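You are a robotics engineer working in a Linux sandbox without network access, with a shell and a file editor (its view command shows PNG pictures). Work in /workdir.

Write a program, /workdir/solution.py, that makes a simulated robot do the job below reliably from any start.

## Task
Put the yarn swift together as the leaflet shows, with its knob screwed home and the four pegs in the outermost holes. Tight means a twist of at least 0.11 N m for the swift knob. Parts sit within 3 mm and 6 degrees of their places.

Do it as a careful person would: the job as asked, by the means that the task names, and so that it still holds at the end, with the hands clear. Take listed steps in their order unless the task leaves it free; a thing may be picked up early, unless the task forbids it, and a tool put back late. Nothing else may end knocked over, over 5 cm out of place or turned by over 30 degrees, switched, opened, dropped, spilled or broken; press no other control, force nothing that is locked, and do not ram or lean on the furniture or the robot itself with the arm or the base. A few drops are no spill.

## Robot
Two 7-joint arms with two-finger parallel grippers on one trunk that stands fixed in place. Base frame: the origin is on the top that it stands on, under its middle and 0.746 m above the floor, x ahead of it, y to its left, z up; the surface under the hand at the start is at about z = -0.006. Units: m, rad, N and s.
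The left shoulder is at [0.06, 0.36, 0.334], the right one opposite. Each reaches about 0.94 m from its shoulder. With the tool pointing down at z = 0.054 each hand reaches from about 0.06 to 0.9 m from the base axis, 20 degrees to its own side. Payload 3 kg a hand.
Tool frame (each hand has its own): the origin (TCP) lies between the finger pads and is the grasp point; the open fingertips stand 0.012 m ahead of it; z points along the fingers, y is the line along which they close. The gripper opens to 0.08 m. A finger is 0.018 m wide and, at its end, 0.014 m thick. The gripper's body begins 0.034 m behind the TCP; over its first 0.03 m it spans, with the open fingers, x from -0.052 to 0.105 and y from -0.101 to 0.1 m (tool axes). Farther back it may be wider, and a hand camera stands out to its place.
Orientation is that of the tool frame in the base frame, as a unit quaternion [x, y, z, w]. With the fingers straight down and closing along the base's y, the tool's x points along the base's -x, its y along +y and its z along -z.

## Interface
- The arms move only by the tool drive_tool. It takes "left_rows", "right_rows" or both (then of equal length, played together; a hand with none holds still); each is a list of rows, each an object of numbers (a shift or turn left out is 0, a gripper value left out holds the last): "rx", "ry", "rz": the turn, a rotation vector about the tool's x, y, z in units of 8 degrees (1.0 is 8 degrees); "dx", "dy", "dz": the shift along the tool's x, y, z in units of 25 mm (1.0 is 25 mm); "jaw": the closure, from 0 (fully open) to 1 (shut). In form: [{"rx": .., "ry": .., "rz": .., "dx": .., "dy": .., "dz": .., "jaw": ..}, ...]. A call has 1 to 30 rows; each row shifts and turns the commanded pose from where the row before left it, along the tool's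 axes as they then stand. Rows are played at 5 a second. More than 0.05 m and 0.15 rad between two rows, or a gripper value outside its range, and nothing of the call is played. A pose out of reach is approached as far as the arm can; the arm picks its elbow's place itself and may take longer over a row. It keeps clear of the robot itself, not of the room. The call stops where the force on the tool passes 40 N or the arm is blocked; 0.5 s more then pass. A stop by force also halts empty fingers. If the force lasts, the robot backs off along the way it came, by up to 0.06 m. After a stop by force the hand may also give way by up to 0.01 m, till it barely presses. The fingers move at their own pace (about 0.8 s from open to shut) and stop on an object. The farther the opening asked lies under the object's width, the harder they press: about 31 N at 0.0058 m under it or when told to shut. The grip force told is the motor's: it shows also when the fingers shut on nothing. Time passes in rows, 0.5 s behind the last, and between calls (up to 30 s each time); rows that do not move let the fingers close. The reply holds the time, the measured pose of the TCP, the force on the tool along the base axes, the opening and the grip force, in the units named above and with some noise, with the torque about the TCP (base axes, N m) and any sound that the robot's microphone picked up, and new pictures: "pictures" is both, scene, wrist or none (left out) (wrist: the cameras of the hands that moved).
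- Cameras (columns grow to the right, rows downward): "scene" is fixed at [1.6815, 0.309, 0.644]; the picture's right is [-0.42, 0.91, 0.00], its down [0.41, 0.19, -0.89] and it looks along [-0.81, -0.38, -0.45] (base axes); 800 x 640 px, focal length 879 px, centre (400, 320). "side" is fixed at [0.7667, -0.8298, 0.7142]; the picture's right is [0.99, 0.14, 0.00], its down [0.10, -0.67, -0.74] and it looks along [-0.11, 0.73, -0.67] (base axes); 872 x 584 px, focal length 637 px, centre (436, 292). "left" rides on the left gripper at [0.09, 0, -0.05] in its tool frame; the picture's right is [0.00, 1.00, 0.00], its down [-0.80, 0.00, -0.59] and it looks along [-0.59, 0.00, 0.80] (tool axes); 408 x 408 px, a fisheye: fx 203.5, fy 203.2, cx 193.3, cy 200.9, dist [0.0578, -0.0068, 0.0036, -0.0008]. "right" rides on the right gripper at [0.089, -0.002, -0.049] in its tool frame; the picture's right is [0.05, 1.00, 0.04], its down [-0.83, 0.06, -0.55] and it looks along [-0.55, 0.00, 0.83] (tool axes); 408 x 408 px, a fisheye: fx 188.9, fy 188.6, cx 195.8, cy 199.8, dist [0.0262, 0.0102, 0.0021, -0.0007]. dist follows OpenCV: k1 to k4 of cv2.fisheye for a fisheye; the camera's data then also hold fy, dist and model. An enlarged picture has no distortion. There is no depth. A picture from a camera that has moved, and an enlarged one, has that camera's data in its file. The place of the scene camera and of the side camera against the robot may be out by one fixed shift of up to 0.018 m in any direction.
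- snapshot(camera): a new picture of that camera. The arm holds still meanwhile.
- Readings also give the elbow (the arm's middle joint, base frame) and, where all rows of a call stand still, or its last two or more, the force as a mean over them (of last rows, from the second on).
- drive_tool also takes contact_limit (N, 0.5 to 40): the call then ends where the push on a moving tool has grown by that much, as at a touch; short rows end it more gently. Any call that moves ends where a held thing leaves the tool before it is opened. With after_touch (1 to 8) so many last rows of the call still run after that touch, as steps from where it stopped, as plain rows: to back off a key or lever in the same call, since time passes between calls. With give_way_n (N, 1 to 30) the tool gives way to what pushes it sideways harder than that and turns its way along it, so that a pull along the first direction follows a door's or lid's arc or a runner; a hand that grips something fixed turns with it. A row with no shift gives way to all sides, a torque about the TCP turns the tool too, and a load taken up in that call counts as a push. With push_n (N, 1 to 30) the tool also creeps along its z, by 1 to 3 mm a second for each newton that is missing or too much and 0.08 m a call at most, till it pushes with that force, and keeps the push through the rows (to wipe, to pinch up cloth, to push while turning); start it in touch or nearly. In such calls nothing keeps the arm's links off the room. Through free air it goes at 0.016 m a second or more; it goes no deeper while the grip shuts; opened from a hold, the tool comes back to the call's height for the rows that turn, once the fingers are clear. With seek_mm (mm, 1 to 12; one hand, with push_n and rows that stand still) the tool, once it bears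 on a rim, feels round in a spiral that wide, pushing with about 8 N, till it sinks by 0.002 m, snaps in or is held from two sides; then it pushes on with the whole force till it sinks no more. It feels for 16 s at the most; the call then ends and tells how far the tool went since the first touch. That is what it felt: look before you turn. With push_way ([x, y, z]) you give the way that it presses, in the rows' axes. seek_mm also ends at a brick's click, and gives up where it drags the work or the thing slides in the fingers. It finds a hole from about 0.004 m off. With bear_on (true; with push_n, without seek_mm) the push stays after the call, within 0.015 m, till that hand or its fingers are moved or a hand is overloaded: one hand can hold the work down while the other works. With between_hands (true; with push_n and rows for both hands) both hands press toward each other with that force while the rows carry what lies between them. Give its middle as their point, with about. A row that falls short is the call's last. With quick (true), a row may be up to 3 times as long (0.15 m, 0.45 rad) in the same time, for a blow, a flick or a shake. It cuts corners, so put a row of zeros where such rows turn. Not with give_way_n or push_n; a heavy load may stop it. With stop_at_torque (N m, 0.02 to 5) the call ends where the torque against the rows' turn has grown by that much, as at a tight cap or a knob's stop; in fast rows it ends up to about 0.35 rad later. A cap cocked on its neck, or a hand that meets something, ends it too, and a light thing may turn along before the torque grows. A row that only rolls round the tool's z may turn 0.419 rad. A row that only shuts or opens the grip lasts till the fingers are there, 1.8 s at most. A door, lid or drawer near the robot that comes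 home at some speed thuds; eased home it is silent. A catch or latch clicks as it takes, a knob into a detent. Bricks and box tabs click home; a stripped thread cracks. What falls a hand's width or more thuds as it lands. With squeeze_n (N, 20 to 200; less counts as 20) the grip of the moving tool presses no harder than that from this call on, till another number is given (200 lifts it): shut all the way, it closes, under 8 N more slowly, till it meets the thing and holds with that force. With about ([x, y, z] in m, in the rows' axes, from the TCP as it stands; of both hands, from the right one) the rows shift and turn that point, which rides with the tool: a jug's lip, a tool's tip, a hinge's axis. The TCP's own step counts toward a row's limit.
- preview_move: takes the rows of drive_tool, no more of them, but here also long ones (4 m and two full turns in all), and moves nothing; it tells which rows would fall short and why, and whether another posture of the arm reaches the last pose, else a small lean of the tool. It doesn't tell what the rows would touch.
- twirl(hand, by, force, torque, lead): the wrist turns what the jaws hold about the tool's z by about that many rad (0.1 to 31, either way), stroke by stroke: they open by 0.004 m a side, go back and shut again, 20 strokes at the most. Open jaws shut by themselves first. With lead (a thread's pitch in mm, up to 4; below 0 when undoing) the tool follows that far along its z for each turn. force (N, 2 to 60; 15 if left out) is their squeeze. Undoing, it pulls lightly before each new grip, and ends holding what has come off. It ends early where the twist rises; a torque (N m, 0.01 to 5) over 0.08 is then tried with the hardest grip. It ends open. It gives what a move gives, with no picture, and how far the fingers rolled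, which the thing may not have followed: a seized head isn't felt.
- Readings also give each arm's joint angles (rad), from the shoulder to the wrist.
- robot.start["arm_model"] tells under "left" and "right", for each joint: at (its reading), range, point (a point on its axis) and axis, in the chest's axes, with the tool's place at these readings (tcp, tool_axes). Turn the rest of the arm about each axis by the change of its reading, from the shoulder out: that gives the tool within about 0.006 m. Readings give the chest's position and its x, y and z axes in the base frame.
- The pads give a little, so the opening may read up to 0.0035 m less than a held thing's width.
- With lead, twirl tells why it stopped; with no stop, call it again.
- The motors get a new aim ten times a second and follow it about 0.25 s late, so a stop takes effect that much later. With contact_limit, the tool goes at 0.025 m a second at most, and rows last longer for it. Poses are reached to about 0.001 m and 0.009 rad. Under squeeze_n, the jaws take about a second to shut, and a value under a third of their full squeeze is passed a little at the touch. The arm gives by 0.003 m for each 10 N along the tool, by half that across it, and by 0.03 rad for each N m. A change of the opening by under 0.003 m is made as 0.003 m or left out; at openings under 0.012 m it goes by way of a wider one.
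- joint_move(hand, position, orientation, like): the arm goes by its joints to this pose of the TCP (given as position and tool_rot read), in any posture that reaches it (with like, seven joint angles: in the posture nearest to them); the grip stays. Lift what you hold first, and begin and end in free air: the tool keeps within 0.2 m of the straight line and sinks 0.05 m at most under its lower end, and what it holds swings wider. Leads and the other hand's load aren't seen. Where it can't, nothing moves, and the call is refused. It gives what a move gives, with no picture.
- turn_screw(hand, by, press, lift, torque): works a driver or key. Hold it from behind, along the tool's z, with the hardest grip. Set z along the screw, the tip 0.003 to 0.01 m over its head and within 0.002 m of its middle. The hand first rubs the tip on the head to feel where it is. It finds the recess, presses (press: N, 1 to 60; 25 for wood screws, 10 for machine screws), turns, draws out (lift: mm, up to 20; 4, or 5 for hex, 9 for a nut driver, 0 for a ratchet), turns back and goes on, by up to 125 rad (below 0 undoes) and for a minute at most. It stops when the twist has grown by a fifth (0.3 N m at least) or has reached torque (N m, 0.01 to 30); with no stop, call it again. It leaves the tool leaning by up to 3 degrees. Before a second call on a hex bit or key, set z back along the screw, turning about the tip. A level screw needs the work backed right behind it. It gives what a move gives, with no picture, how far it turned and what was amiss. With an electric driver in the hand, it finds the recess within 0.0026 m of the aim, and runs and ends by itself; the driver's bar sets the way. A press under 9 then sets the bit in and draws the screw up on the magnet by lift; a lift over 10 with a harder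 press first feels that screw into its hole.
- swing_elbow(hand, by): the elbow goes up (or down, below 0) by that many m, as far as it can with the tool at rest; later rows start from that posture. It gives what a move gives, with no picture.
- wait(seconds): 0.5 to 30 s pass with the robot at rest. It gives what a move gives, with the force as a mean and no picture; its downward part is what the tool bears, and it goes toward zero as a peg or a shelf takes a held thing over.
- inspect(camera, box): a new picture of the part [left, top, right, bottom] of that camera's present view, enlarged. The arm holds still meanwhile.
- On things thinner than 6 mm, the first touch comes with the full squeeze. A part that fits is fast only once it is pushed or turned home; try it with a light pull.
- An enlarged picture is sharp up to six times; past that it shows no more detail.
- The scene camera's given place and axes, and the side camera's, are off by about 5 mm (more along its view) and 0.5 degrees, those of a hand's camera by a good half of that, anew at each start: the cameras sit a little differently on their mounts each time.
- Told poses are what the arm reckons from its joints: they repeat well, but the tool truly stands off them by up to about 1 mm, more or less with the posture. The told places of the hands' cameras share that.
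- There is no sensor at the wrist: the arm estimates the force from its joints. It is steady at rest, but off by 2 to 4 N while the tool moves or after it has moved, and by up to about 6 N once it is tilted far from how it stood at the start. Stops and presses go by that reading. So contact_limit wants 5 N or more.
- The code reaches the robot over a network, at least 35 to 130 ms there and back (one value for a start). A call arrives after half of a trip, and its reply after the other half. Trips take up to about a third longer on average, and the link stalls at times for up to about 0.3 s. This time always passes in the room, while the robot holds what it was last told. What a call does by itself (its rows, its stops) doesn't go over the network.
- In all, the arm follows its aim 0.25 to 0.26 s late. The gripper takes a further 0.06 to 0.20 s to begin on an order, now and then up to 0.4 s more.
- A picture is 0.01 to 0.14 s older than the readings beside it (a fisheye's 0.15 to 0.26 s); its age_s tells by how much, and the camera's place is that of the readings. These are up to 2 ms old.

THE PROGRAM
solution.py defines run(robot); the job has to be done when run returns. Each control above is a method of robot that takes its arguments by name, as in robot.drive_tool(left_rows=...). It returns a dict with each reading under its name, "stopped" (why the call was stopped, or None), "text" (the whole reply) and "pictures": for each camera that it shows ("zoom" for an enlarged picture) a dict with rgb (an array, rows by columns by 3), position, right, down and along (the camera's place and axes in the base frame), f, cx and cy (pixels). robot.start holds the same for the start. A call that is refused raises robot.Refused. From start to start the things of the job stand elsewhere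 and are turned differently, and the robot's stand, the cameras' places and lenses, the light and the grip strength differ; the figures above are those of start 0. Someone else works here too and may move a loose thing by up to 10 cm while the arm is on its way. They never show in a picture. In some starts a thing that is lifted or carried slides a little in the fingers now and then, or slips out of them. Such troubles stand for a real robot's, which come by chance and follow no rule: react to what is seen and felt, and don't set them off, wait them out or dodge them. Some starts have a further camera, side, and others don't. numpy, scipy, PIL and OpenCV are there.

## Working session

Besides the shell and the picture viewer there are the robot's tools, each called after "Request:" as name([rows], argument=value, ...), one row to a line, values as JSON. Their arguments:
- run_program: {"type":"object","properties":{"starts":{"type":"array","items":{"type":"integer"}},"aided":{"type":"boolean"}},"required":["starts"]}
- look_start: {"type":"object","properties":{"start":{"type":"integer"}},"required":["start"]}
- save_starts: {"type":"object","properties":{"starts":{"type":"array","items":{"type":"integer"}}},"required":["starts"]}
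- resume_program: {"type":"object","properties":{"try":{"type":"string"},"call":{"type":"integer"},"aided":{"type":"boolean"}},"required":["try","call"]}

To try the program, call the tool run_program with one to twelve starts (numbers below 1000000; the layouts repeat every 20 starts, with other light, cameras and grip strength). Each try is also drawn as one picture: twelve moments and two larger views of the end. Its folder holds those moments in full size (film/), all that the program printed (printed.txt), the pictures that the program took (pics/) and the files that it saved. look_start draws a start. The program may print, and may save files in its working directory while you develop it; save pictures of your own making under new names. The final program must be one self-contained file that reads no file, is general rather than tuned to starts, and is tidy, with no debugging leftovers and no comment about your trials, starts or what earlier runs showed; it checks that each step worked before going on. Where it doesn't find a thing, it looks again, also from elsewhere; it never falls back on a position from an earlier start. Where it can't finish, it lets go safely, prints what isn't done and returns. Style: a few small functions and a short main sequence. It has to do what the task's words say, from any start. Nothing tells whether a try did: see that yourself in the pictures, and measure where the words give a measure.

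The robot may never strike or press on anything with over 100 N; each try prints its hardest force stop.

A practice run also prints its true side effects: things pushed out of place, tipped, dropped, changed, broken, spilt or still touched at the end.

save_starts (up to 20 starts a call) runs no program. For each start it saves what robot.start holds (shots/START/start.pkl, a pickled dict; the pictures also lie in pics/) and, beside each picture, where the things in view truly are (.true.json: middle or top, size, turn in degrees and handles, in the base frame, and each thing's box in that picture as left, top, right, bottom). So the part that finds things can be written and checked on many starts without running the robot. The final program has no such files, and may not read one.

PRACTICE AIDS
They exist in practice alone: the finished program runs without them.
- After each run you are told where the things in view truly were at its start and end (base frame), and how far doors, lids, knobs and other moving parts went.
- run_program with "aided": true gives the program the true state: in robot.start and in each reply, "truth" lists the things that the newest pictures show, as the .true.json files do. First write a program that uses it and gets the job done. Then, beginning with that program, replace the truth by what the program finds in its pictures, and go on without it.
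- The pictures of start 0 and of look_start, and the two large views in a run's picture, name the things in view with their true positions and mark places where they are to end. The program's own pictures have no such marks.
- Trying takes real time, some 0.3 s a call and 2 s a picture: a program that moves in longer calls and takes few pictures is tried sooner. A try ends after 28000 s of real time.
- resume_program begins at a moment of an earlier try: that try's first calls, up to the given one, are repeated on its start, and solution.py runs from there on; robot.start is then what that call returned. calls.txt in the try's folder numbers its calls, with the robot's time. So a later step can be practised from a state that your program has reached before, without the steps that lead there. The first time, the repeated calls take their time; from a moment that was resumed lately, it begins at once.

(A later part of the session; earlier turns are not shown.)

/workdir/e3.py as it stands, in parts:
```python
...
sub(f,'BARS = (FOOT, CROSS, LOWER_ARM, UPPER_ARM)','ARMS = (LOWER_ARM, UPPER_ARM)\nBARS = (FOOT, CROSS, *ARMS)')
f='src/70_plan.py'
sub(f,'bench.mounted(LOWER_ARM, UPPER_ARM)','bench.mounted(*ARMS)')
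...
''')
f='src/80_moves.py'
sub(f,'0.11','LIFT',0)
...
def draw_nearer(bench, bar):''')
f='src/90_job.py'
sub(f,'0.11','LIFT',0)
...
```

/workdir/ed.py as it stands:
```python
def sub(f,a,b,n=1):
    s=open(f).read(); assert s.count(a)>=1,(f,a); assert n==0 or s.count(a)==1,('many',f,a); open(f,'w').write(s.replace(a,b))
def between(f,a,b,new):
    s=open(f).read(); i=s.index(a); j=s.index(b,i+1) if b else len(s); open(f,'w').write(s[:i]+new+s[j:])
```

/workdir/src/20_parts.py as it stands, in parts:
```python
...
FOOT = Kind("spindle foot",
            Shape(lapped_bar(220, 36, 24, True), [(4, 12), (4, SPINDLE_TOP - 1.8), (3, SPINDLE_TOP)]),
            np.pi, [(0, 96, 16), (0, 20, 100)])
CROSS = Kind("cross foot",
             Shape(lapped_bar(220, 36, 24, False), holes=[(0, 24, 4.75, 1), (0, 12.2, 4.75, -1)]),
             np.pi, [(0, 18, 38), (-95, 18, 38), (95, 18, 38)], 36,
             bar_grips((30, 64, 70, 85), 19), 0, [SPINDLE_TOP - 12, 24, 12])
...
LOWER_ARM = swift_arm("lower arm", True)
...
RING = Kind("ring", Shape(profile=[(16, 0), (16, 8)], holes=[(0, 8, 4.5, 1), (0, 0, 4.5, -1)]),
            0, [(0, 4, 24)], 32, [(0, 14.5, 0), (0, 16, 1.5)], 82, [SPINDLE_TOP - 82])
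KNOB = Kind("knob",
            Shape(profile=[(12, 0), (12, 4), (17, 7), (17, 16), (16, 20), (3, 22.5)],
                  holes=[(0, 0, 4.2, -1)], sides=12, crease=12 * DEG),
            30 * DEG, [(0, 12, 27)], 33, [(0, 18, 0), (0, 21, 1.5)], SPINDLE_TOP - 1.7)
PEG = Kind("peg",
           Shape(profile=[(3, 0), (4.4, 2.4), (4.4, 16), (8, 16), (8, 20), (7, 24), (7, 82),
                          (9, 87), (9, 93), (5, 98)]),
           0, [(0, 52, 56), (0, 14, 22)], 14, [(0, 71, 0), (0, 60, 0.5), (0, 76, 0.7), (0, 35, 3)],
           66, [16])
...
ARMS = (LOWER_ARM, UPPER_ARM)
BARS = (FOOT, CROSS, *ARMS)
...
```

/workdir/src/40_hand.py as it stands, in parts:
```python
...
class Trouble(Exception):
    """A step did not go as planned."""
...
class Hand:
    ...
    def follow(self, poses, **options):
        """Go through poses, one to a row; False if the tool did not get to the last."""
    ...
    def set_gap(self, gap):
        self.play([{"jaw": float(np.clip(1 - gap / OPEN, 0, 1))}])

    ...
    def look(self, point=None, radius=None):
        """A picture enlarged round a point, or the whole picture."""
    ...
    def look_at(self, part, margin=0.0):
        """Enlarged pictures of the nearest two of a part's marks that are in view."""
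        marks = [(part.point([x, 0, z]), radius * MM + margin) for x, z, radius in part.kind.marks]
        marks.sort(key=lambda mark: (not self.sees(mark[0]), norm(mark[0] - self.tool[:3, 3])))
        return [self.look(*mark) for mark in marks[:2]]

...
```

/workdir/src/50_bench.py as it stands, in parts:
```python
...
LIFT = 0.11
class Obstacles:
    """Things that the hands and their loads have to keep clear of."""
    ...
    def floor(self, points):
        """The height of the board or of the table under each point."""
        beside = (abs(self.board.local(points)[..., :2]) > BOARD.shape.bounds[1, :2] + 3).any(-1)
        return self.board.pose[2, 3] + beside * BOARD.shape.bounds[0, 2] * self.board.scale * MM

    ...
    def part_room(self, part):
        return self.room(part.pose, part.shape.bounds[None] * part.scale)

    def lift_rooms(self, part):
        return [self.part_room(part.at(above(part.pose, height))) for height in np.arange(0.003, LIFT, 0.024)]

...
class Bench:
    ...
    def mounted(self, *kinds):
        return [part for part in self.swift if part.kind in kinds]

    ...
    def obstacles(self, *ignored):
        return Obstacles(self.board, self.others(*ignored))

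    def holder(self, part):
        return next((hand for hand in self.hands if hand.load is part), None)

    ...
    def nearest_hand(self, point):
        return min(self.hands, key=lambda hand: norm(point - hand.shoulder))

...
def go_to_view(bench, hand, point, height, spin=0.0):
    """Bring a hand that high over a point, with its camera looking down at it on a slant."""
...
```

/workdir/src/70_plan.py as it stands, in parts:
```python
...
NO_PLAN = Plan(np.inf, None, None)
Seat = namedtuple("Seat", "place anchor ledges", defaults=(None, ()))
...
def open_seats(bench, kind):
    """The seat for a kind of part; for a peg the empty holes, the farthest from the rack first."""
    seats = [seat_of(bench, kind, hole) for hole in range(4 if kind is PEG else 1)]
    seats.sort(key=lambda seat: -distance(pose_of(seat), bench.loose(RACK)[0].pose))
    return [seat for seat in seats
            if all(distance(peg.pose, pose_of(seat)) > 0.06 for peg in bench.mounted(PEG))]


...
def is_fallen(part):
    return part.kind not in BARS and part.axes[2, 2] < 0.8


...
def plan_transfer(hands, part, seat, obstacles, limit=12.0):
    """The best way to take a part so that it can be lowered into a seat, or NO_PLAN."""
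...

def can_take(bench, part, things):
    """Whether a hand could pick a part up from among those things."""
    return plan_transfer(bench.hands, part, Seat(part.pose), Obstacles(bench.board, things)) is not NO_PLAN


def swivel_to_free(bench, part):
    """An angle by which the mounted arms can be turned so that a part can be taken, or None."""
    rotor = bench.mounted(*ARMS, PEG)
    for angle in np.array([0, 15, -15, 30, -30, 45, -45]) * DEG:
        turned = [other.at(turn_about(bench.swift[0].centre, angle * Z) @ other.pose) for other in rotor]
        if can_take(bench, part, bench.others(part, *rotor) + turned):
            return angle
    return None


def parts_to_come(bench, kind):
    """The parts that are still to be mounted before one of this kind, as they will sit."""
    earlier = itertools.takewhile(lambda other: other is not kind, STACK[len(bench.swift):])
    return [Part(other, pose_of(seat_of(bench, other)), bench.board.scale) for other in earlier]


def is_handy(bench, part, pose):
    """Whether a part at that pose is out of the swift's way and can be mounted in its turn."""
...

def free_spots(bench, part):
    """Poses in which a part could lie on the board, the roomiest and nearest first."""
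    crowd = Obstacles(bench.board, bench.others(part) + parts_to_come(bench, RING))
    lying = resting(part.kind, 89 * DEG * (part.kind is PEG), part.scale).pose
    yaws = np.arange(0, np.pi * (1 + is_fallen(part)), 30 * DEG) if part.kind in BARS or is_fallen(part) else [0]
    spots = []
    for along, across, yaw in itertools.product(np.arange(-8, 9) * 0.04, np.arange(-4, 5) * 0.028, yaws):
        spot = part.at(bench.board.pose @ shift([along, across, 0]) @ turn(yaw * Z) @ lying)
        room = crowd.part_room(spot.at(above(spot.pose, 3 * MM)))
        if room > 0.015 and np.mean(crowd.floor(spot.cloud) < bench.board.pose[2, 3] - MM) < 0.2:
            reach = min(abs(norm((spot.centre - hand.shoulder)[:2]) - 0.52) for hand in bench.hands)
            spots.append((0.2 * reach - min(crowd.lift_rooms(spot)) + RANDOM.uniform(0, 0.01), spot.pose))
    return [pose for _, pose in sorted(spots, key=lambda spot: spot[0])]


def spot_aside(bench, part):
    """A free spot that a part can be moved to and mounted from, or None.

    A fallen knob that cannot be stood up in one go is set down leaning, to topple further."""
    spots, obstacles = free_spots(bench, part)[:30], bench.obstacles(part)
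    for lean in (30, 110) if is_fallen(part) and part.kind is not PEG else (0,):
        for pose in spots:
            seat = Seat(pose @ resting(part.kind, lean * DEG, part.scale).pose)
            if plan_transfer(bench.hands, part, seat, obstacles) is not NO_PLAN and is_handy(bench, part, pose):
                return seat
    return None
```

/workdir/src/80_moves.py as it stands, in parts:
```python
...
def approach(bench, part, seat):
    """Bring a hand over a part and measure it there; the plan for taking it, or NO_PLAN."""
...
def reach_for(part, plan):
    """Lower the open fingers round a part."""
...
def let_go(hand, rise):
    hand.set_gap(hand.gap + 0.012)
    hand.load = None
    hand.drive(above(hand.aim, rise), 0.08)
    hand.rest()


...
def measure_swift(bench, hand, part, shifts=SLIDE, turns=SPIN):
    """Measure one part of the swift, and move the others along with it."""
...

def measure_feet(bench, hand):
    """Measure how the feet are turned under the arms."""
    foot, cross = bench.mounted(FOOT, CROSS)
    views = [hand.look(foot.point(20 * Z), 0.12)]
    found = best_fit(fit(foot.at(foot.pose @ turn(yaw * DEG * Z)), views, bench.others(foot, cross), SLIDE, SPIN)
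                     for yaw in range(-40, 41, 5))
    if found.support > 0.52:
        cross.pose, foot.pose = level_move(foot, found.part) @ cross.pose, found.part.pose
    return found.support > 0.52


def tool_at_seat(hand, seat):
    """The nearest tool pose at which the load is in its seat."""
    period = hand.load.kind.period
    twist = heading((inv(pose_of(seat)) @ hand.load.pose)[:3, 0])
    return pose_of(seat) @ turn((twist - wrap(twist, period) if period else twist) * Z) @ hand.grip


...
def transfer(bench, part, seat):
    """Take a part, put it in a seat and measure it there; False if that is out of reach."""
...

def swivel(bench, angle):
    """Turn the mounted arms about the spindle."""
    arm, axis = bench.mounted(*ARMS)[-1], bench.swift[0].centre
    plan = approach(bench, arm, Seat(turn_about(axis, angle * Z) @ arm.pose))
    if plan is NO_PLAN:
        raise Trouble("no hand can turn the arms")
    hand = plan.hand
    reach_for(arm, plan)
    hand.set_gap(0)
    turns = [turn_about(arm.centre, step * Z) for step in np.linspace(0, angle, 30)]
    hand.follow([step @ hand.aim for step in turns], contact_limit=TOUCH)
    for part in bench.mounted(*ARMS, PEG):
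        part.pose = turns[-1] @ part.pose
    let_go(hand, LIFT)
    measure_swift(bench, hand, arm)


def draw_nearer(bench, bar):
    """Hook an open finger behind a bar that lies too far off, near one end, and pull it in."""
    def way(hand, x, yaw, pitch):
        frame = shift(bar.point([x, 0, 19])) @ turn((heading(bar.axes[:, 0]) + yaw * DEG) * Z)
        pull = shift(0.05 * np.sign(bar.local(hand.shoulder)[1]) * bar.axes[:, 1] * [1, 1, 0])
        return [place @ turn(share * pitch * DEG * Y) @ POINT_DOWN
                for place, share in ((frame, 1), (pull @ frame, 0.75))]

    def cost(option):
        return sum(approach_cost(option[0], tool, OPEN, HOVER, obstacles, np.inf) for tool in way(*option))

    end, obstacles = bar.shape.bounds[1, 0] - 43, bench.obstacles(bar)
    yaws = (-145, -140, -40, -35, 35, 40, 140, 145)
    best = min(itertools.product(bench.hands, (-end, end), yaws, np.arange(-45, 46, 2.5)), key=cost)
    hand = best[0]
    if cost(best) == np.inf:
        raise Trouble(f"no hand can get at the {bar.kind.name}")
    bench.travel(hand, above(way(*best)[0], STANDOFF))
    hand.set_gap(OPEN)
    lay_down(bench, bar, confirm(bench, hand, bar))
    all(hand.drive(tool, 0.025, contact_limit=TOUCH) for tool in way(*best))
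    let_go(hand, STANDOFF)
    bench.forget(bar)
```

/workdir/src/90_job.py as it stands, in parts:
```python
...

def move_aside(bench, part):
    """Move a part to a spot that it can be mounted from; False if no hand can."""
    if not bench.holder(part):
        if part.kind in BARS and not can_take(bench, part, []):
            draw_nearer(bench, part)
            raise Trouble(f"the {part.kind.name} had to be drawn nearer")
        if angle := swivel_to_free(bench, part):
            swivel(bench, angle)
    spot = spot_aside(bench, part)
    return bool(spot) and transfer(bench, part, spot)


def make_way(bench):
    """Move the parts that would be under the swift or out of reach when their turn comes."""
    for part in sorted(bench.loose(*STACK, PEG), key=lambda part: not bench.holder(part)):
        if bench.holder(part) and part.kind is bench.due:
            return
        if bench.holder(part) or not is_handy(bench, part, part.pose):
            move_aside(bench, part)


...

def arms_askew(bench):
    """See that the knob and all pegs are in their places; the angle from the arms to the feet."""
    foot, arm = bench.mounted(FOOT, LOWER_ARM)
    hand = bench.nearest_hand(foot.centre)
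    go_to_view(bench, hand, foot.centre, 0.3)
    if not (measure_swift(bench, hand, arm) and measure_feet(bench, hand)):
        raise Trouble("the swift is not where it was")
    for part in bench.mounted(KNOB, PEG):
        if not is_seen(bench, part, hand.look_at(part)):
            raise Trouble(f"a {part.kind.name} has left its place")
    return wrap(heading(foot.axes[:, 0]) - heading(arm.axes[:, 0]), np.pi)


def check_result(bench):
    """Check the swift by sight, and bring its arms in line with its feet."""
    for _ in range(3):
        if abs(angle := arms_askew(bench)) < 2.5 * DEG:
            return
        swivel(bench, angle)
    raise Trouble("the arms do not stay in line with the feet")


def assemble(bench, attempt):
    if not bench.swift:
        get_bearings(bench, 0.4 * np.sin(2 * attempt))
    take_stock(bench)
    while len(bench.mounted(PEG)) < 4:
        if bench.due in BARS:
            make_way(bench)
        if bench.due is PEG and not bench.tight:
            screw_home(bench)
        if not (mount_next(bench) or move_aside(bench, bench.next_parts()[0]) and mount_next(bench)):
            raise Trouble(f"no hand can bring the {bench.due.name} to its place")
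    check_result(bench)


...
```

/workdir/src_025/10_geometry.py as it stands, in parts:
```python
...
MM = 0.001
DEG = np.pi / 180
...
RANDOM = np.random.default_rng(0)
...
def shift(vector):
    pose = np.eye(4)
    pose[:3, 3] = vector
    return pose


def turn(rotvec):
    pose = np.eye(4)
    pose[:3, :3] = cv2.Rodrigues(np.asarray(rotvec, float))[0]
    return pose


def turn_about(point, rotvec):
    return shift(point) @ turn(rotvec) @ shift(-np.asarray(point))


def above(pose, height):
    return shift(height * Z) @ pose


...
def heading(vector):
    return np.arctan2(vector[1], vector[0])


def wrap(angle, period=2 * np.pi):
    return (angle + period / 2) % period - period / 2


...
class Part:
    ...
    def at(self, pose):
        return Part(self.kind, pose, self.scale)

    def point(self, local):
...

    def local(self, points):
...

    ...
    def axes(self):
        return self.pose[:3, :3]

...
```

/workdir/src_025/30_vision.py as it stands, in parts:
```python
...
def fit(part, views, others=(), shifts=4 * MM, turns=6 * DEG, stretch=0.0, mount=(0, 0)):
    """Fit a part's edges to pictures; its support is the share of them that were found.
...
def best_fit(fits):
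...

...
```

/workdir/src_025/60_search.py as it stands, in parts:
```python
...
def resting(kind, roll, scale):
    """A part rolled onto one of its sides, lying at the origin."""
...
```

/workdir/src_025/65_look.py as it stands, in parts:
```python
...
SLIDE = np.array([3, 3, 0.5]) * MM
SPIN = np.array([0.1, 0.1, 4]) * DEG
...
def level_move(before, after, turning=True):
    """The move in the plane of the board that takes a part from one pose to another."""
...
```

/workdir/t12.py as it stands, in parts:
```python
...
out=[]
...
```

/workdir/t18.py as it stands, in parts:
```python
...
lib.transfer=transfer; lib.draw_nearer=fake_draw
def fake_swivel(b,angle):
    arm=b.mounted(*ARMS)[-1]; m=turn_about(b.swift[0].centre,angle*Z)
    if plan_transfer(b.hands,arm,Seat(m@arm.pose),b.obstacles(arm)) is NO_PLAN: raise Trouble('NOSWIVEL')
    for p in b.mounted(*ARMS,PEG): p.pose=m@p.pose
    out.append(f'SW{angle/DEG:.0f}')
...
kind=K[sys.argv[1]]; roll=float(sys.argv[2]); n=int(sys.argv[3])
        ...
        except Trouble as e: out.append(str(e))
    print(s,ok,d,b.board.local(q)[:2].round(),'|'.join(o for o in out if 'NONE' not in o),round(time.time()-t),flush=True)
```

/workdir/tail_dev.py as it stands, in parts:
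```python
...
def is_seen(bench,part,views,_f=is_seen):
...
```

```bash
cd /workdir && cat > e5.py <<'E'
from ed import *
f='src/70_plan.py'
between(f,'def swivel_to_free','def parts_to_come','''def moved_swift(bench, offset, angle):
    """The parts of the swift as they would be with it shifted and its arms turned."""
    turning = turn_about(bench.swift[0].centre, angle * Z)
    return [part.at(shift(offset) @ (turning @ part.pose if part.kind in (*ARMS, PEG) else part.pose))
            for part in bench.swift]


def arm_to_move_by(bench, offset, angle):
    """A mounted arm by which the swift can be moved so, with its place afterwards; or None."""
    for arm, moved in zip(bench.swift, moved_swift(bench, offset, angle)):
        seat = Seat(moved.pose)
        if arm.kind in ARMS and plan_transfer(bench.hands, arm, seat, bench.obstacles(arm)) is not NO_PLAN:
            return arm, seat
    return None


def way_to_uncover(bench, part):
    """The least shift of the swift and turn of its arms that lets a hand at a part, or None."""
    def room(offset, angle):
        cloud = np.vstack([other.cloud for other in moved_swift(bench, offset, angle)])
        return around.tree.query(cloud)[0].min()

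    around = bench.obstacles(*bench.swift)
    moves = itertools.product(np.arange(-4, 5) * 45, (-80, -40, 0, 40), (-45, -22, 0, 22, 45))
    for along, across, degrees in sorted(moves, key=norm)[1:]:
        offset, angle = bench.board.axes @ [along, across, 0] * MM, degrees * DEG
        if (np.all(abs(bench.board.local(bench.swift[0].centre + offset))[:2] < [290, 55])
                and all(room(share * offset, share * angle) > min(0.012, 0.9 * room(0 * offset, 0))
                        for share in (1, 0.75, 0.5, 0.25))
                and can_take(bench, part, bench.others(part, *bench.swift) + moved_swift(bench, offset, angle))
                and arm_to_move_by(bench, offset, angle)):
            return offset, angle
    return None


''')
between(f,'''            reach = min(abs(norm((spot.centre''','''    return [pose for _, pose''','''            reach = min(abs(norm((spot.centre - hand.shoulder)[:2]) - 0.52) for hand in bench.hands)
            chance = RANDOM.uniform(0, 0.06 if is_fallen(part) else 0.01)
            spots.append((0.2 * reach - min(crowd.lift_rooms(spot)) + chance, spot.pose))
''')
sub(f,'free_spots(bench, part)[:30]','free_spots(bench, part)[:80]')
f='src/80_moves.py'
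between(f,'def swivel(','def draw_nearer','''def move_swift(bench, offset, angle):
    """Grip a mounted arm, and so slide the swift over the board and turn its arms."""
    handle = arm_to_move_by(bench, offset, angle)
    if not handle or (plan := approach(bench, *handle)) is NO_PLAN:
        raise Trouble("no hand can get at the arms")
    hand, arm = plan.hand, handle[0]
    reach_for(arm, plan)
    hand.set_gap(0)
    hand.follow([shift(share * offset) @ turn_about(arm.centre, share * angle * Z) @ hand.aim
                 for share in np.linspace(0, 1, 30)], contact_limit=15)
    for part, moved in zip(bench.swift, moved_swift(bench, offset, angle)):
        part.pose = moved.pose
    let_go(hand, LIFT)
    review_swift(bench)


''')
between(f,'def measure_feet(','def tool_at_seat','''def review_swift(bench):
    """Measure the arms, and how the feet are turned under them, from above; the hand that did."""
    foot, cross, arm = bench.mounted(FOOT, CROSS, LOWER_ARM)
    hand = bench.nearest_hand(foot.centre)
    go_to_view(bench, hand, foot.centre, 0.3)
    in_place = measure_swift(bench, hand, arm)
    views, others = [hand.look(foot.point(20 * Z), 0.12)], bench.others(foot, cross)
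    feet = best_fit(fit(foot.at(foot.pose @ turn(yaw * DEG * Z)), views, others, SLIDE, SPIN)
                    for yaw in range(-40, 41, 5))
    if not in_place or feet.support < 0.52:
        raise Trouble("the swift is not where it was")
    cross.pose, foot.pose = level_move(foot, feet.part) @ cross.pose, feet.part.pose
    return hand


''')
f='src/90_job.py'
sub(f,'''        if angle := swivel_to_free(bench, part):
            swivel(bench, angle)
''','''        if bench.mounted(*ARMS) and (way := way_to_uncover(bench, part)):
            move_swift(bench, *way)
''')
sub(f,'''    if not bench.holder(part):
        if part.kind in BARS''','''    if not bench.holder(part) and not can_take(bench, part, bench.others(part)):
        if part.kind in BARS''')
sub(f,'''        if bench.mounted(*ARMS) and (way := way_to_uncover(bench, part)):
            move_swift(bench, *way)
''','''        if not bench.mounted(*ARMS) or not (way := way_to_uncover(bench, part)):
            return False
        move_swift(bench, *way)
''')
between(f,'def arms_askew','def assemble','''def check_result(bench):
    """See that the knob and all pegs are in their places, and line the arms up with the feet."""
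    foot, arm = bench.mounted(FOOT, LOWER_ARM)
    for _ in range(3):
        hand = review_swift(bench)
        for part in bench.mounted(KNOB, PEG):
            if not is_seen(bench, part, hand.look_at(part)):
                raise Trouble(f"a {part.kind.name} has left its place")
        askew = wrap(heading(foot.axes[:, 0]) - heading(arm.axes[:, 0]), np.pi)
        if abs(askew) < 2.5 * DEG:
            return
        move_swift(bench, np.zeros(3), askew)
    raise Trouble("the arms do not stay in line with the feet")


''')
between('t18.py','def fake_swivel','kind=K','''def fake_move(b,offset,angle):
    for p,m in zip(b.swift,moved_swift(b,offset,angle)): p.pose=m.pose
    out.append(f'MV{(offset@b.board.axes/MM)[:2].round()} {angle/DEG:.0f}')
lib.move_swift=fake_move
''')
E
python e5.py; (python t18.py peg 89 3 0 1 2 3 4 5 6 > o1.txt 2>&1 & python t18.py peg 89 3 10 11 12 13 14 15 16 > o2.txt 2>&1; wait); cat o1.txt o2.txt
```

```text
0 True [212. -19.] [215.  15.] MV[0. 0.] 22|>PE r2.1 p89|pe r2.7 p59 4
0 True [  7. 176.] [  9. 210.] MV[  0. -40.] 22|>PE l3.1 p89|pe r4.4 p59 20
0 True [139.   2.] [141.  37.] MV[-45.  -0.] 22|>PE r2.4 p89|pe r2.0 p59 6
1 True [ -61. -180.] [ -60. -147.] MV[45. -0.] 0|>PE r6.5 p134|pe r3.2 p59 6
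1 False [ 38. 121.] [ 39. 155.] MV[ -0. -40.] 0 21
1 False [132. -19.] [133.  15.] MV[0. 0.] -45 18
2 True [-162.  -95.] [164. 129.] pe r3.3 p59 1
2 False [-182.   28.] [184.   6.]  19
2 True [162. -45.] [-160.   79.] pe r3.8 p59 1
3 False [311.  43.] [313.  77.]  33
3 True [-158.  -37.] [-156.   -4.] MV[0. 0.] -22|>PE r4.8 p89|pe r6.5 p59 5
3 True [-131.  -23.] [-129.   11.] MV[45. -0.] -45|>PE r1.9 p104|pe r2.2 p59 7
4 True [171. 172.] [172. 207.] pe l4.1 p44 1
4 True [141.  82.] [142. 117.] >PE r6.5 p89|pe r2.3 p59 4
4 True [242.  -7.] [243.  28.] >PE l2.3 p104|pe r2.3 p59 16
5 True [ 26. 167.] [ 28. 202.] MV[0. 0.] 22|>PE r2.3 p89|pe r2.9 p59 4
5 True [277. 187.] [278. 222.] pe l2.4 p59 1
5 True [-152.   36.] [-151.   71.] MV[0. 0.] 22|>PE r3.7 p89|pe r1.8 p59 4
6 False [-173. -126.] [175. 161.]  34
6 False [-117.  -81.] [119. 115.]  22
6 True [-266.  -17.] [268.  51.] pe l9.0 p59 1
10 False [224.   5.] [227.  39.] MV[0. 0.] -22 22
10 False [151.  55.] [153.  89.] MV[0. 0.] 45 25
10 True [103.  44.] [105.  78.] MV[-45.  -0.] -45|>PE r4.0 p119|pe r1.9 p59 6
11 True [-80. -86.] [ 81. 119.] MV[ -0. -40.] 0|>PE r2.6 p59|pe r1.8 p59 6
11 True [-155. -116.] [157. 149.] >PE r7.5 p119|pe r2.0 p59 8
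11 True [-398. -113.] [399. 146.] pe l7.2 p59 0
12 True [ 46. 185.] [ 48. 219.] MV[0. 0.] 22|>PE r3.0 p74|pe r2.0 p59 6
12 True [178. -52.] [180. -18.] MV[0. 0.] 22|>PE r2.7 p74|pe r2.2 p59 4
12 True [ -9. 193.] [ -7. 227.] MV[ -0. -40.] 0|>PE r2.9 p104|pe r3.1 p59 7
13 True [181. -38.] [182.  -4.] >PE l7.5 p119|pe r2.2 p59 9
13 True [149.  24.] [150.  58.] MV[-45.   0.] 0|>PE l2.7 p74|pe l1.9 p59 23
13 True [  97. -112.] [ 98. -78.] MV[-45.   0.] 0|>PE r1.8 p89|pe r1.8 p59 5
14 True [142. -23.] [-141.   56.] MV[45. -0.] 0|>PE r2.9 p59|pe r1.8 p59 5
14 True [-307. -170.] [308. 205.] pe l2.6 p59 1
14 True [196.  29.] [-195.    5.] pe l4.1 p59 1
15 True [148. -51.] [150. -17.] MV[-45.   0.] 22|>PE r1.4 p89|pe r2.3 p59 5
15 True [-110.  175.] [-109.  208.] >PE r2.4 p104|pe r2.1 p59 4
15 True [364.  36.] [366.  71.] >PE l2.5 p74|pe l2.3 p59 12
16 True [ 59. 118.] [ 62. 151.] MV[-45.  -0.] 22|>PE r4.2 p119|pe r3.0 p59 9
16 True [ 94. 115.] [ 96. 149.] >PE r3.8 p89|pe r6.7 p59 5
16 True [185.  -7.] [187.  27.] MV[0. 0.] 22|>PE r4.5 p89|pe r2.4 p59 4
```

```bash
cd /workdir && python - <<'E'
from ed import *
sub('t18.py','''    print(s,ok,d''','''    if not ok and kind is PEG:
        sp=free_spots(b,p); ob=b.obstacles(p); A=[plan_transfer(b.hands,p,Seat(x),ob) for x in sp[:60]]; B=[min((plan_transfer(b.hands,p.at(x),q,ob) for q in open_seats(b,PEG)),key=lambda z:z.cost) for x in sp[:60]]
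        f=lambda z:'-' if z is NO_PLAN else z.hand.side[0]
        print('   pegs',len(b.mounted(PEG)),len(sp),'\\n   ',''.join(map(f,A)),'\\n   ',''.join(map(f,B)),min(z.cost for z in B),plan_transfer(b.hands,p,Seat(p.pose),ob).cost)
    print(s,ok,d''')
E
(python t18.py peg 89 3 1 2 3 > o1.txt 2>&1 & python t18.py peg 89 3 6 10 > o2.txt 2>&1; wait); cat o1.txt o2.txt | grep -v True
```

```text
   pegs 2 1061 
    ------------------------------------------------------------ 
    rrrr-rrrrrr-rr-r-r-r-rrrrrrr-rrr--rr-rrrrrr-rr-r-rrrrrr----r 1.8431376352471875 7.135505290937131
1 False [ 38. 121.] [ 39. 155.] MV[ -0. -40.] 0 72
   pegs 3 1093 
    ------------------------------------------------------------ 
    rrrrrr-rrrrrrrrr-rrr-r---rrrrr-rrrrrr-rrrrr--rr-r-r-rr-rrrr- 2.7902161478882794 6.325396122567945
1 False [132. -19.] [133.  15.] MV[0. 0.] -45 50
   pegs 1 1102 
    ------------------------------------------------------------ 
    --r----rrrrrrrrrr-rrrrrr-r-rrrr-r-rrrrrrr-rr-rr-rrrr-rrrr-rr 1.765975999933757 10.115144555164985
2 False [-182.   28.] [184.   6.]  77
   pegs 3 1102 
    ------------------------------------------------------------ 
    --rrrrrr-rr-rrrrrrrrrr-r--rr-rr-rrrr-rr-rrrrrrrr-rrrlrrrrrrr 1.8533575240242823 inf
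3 False [311.  43.] [313.  77.]  63
   pegs 1 1114 
    ------------------------------------------------------------ 
    rr-rrrrrrr-rrrrr-rrrrr-rrrrrrrr---rrrr-rrrr-rrr--r-rr-rr-rl- 1.7751815959050687 inf
6 False [-173. -126.] [175. 161.]  98
   pegs 2 1114 
    ------------------------------------------------------------ 
    rr-rrrr-rr-rrrr-rrr---r-r-rrrr-rr-rr-rrrr--rrrrrrrrrrr-r-rrr 1.9408159543946384 5.812862965253611
6 False [-117.  -81.] [119. 115.]  76
   pegs 3 1128 
    ------------------------------------------------------------ 
    rrrrrrrr-rr-r-rrr-rr-rr-rrrrr-rr-r-rrrrrrrrr-r---r-rrrrrrr-r 2.0291069917580153 6.7707494343009
10 False [224.   5.] [227.  39.] MV[0. 0.] -22 51
```

```bash
cd /workdir && cat > e6.py <<'E'
from ed import *
f='src/70_plan.py'
between(f,'def can_take','def moved_swift','''def taker(bench, part, things):
    """A hand that could pick a part up from among those things, or None."""
    return plan_transfer(bench.hands, part, Seat(part.pose), Obstacles(bench.board, things)).hand


''')
sub(f,'can_take(','taker(',0); sub('src/90_job.py','can_take(','taker(',0)
between(f,'def free_spots',None,'''def free_spots(bench, part, hand):
    """Poses in which a part could lie on the board, the roomiest and easiest for a hand first."""
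    crowd = Obstacles(bench.board, bench.others(part) + parts_to_come(bench, RING))
    lying = resting(part.kind, 89 * DEG * (part.kind is PEG), part.scale).pose
    yaws = range(0, 360 if is_fallen(part) or part.kind is PEG else 180 if part.kind in BARS else 1, 30)
    spots = []
    for along, across, yaw in itertools.product(np.arange(-8, 9) * 0.04, np.arange(-4, 5) * 0.028, yaws):
        spot = part.at(bench.board.pose @ shift([along, across, 0]) @ turn(yaw * DEG * Z) @ lying)
        room = crowd.part_room(spot.at(above(spot.pose, 3 * MM)))
        if room > 0.015 and np.mean(crowd.floor(spot.cloud) < bench.board.pose[2, 3] - MM) < 0.2:
            strain = (norm((spot.centre - hand.shoulder)[:2]) - 0.52) ** 2
            spots.append((strain - min(crowd.lift_rooms(spot)) + RANDOM.uniform(0, 0.01), spot.pose))
    return [pose for _, pose in sorted(spots, key=lambda spot: spot[0])]


def spot_aside(bench, part, hand):
    """A free spot that a part can be moved to and mounted from, or None.

    A fallen knob or spacer is set down leaning, so that it topples towards upright."""
    spots, obstacles = free_spots(bench, part, hand)[:120], bench.obstacles(part)
    for lean in (30, 110) if is_fallen(part) and part.kind is not PEG else (0,):
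        for pose in spots:
            seat = Seat(pose @ resting(part.kind, lean * DEG, part.scale).pose)
            if plan_transfer(bench.hands, part, seat, obstacles) is not NO_PLAN and is_handy(bench, part, pose):
                return seat
    return None
''')
f='src/90_job.py'
between(f,'def move_aside','def make_way','''def get_at(bench, part):
    """The hand that can take a part, once a far bar is drawn in or the swift is moved off it."""
    if hand := bench.holder(part) or taker(bench, part, bench.others(part)):
        return hand
    if part.kind in BARS and not taker(bench, part, []):
        draw_nearer(bench, part)
        raise Trouble(f"the {part.kind.name} had to be drawn nearer")
    if bench.mounted(*ARMS) and (way := way_to_uncover(bench, part)):
        move_swift(bench, *way)
    return taker(bench, part, bench.others(part))


def move_aside(bench, part):
    """Move a part to a spot that it can be mounted from, if a hand can."""
    hand = get_at(bench, part)
    spot = hand and spot_aside(bench, part, hand)
    return spot and transfer(bench, part, spot)


''')
sub('t18.py','free_spots(b,p)','free_spots(b,p,taker(b,p,b.others(p)) or b.hands[0])')
sub('t18.py',':60]',':120:4]',0)
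E
python e6.py; (python t18.py peg 89 3 0 1 2 3 4 5 6 > o1.txt 2>&1 & python t18.py peg 89 3 10 11 12 13 14 15 16 > o2.txt 2>&1; wait); cat o1.txt o2.txt | grep -v True;  cat o1.txt o2.txt | grep -c True
```

```text
   pegs 2 1061 
    ------------------------------ 
    ------l---llr-------l------rrl 2.31195142709827 7.135505290937131
1 None [ 38. 121.] [ 39. 155.] MV[ -0. -40.] 0 52
   pegs 1 1102 
    --------l--l--l------l-------- 
    -rr-rll--rr-rr-rrrr-r-rr-r-lrr 1.851876507678588 10.115144555164985
2 None [-182.   28.] [184.   6.]  79
   pegs 3 1102 
    ------------------------------ 
    r-rrrrrr-rrrrrr-r--rrr-rrrrrrr 1.865962702069739 inf
3 None [311.  43.] [313.  77.]  48
   pegs 1 1114 
    ------------------------------ 
    rrrrr--rrrrr--rr-r-rrr-rrrrr-- 1.7807979397571572 inf
6 None [-173. -126.] [175. 161.]  63
38
```

```bash
cd /workdir && ( (python t18.py knob 90 1 0 1 2 3 4 5;  python t18.py knob 170 1 6 7 8; python t18.py knob 55 1 9 10; python t18.py spacer 90 1 11 12 13 14) > o1.txt 2>&1 & (python t18.py ring 0 1 0 1 2 3 4 5 6 7 8 9; python t18.py "upper arm" 0 1 10 11 12 13 14 15 16 18) > o2.txt 2>&1; wait); cat o1.txt o2.txt
```

```text
0 None [ 66. -38.] [68. -4.]  4
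1 lean 110 [ 72. -69.] [ 73. -35.] MV[-90. -40.] 22|>KN r2.8 p105 12
2 True [-49.  53.] [ 51. -19.] MV[-90.  -0.] 0|>KN r2.8 p75|kn r2.4 5
3 None [50. 67.] [ 52. 101.] MV[-45. -40.] 22 36
4 True [70. 52.] [71. 87.] MV[-45. -40.] 0|>KN r3.8 p75|kn r2.2 5
5 lean 110 [118. -42.] [119.  -8.] MV[-45.  -0.] -45|>KN l1.9 p90 20
6 lean 110 [-49. 171.] [  50. -137.] MV[0. 0.] -22|>KN r3.4 p170 19
7 None [137.  -6.] [140.  28.] MV[-45.   0.] -22 36
8 None [-84.  44.] [85. -9.] MV[-45.   0.] -45 49
9 None [-57. -67.] [-55. -33.]  4
10 None [263.   0.] [266.  35.]  23
11 True [-23. 252.] [  24. -219.] >SP r1.7 p105|sp r2.3 4
12 True [-251.  -26.] [-249.    7.] sp r4.6 p45 1
13 lean 110 [-48. 163.] [-47. 197.] >SP r4.1 p105 16
14 None [ 64. -54.] [-63.  88.]  0
0 True [-106.  -84.] [-104.  -50.] MV[0. 0.] -22|>RI r5.2 p15|ri r3.3 5
1 True [-115.  -52.] [-114.  -19.] MV[0. 0.] -22|>RI r6.8 p45|ri r3.0 4
2 True [329. -19.] [-327.   53.] ri r4.6 p15 1
3 True [-295.   47.] [-293.   80.] ri r5.5 p30 2
4 True [70. 52.] [71. 87.] MV[-45. -40.] 0|>RI l4.6 p15|ri l3.4 8
5 True [-83.  43.] [-82.  78.] MV[45.  0.] 0|>RI r5.6 p45|ri r2.9 6
6 True [212. 159.] [-211. -124.] ri r3.0 1
7 None [-110.  -40.] [-108.   -6.]  7
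8 True [255.  97.] [-254.  -63.] ri l2.9 2
9 None [-57. -67.] [-55. -33.]  5
10 True [199. -42.] [201.  -8.] MV[0. 0.] 45|>UP r2.6 x30|up l2.1 x66 3
11 True [-331.  159.] [ 333. -125.] >UP r7.9 x121 p45|up r1.6 x46 1
12 None [ 291. -137.] [ 294. -103.]  20
13 True [181. -97.] [182. -63.] up l2.5 x48 p15 0
14 True [-191.   57.] [192. -22.] >UP r6.2 x121 p15|up r1.8 x46 2
15 True [ 243. -126.] [245. -91.] MV[0. 0.] -22|>UP l7.7 x31 p15|up l2.1 x68 2
16 None [ 204. -156.] [ 207. -123.]  14
18 True [ 243. -126.] [247. -91.] MV[0. 0.] -22|>UP r3.1 x30 p15|up r1.7 x47 p15 2
```

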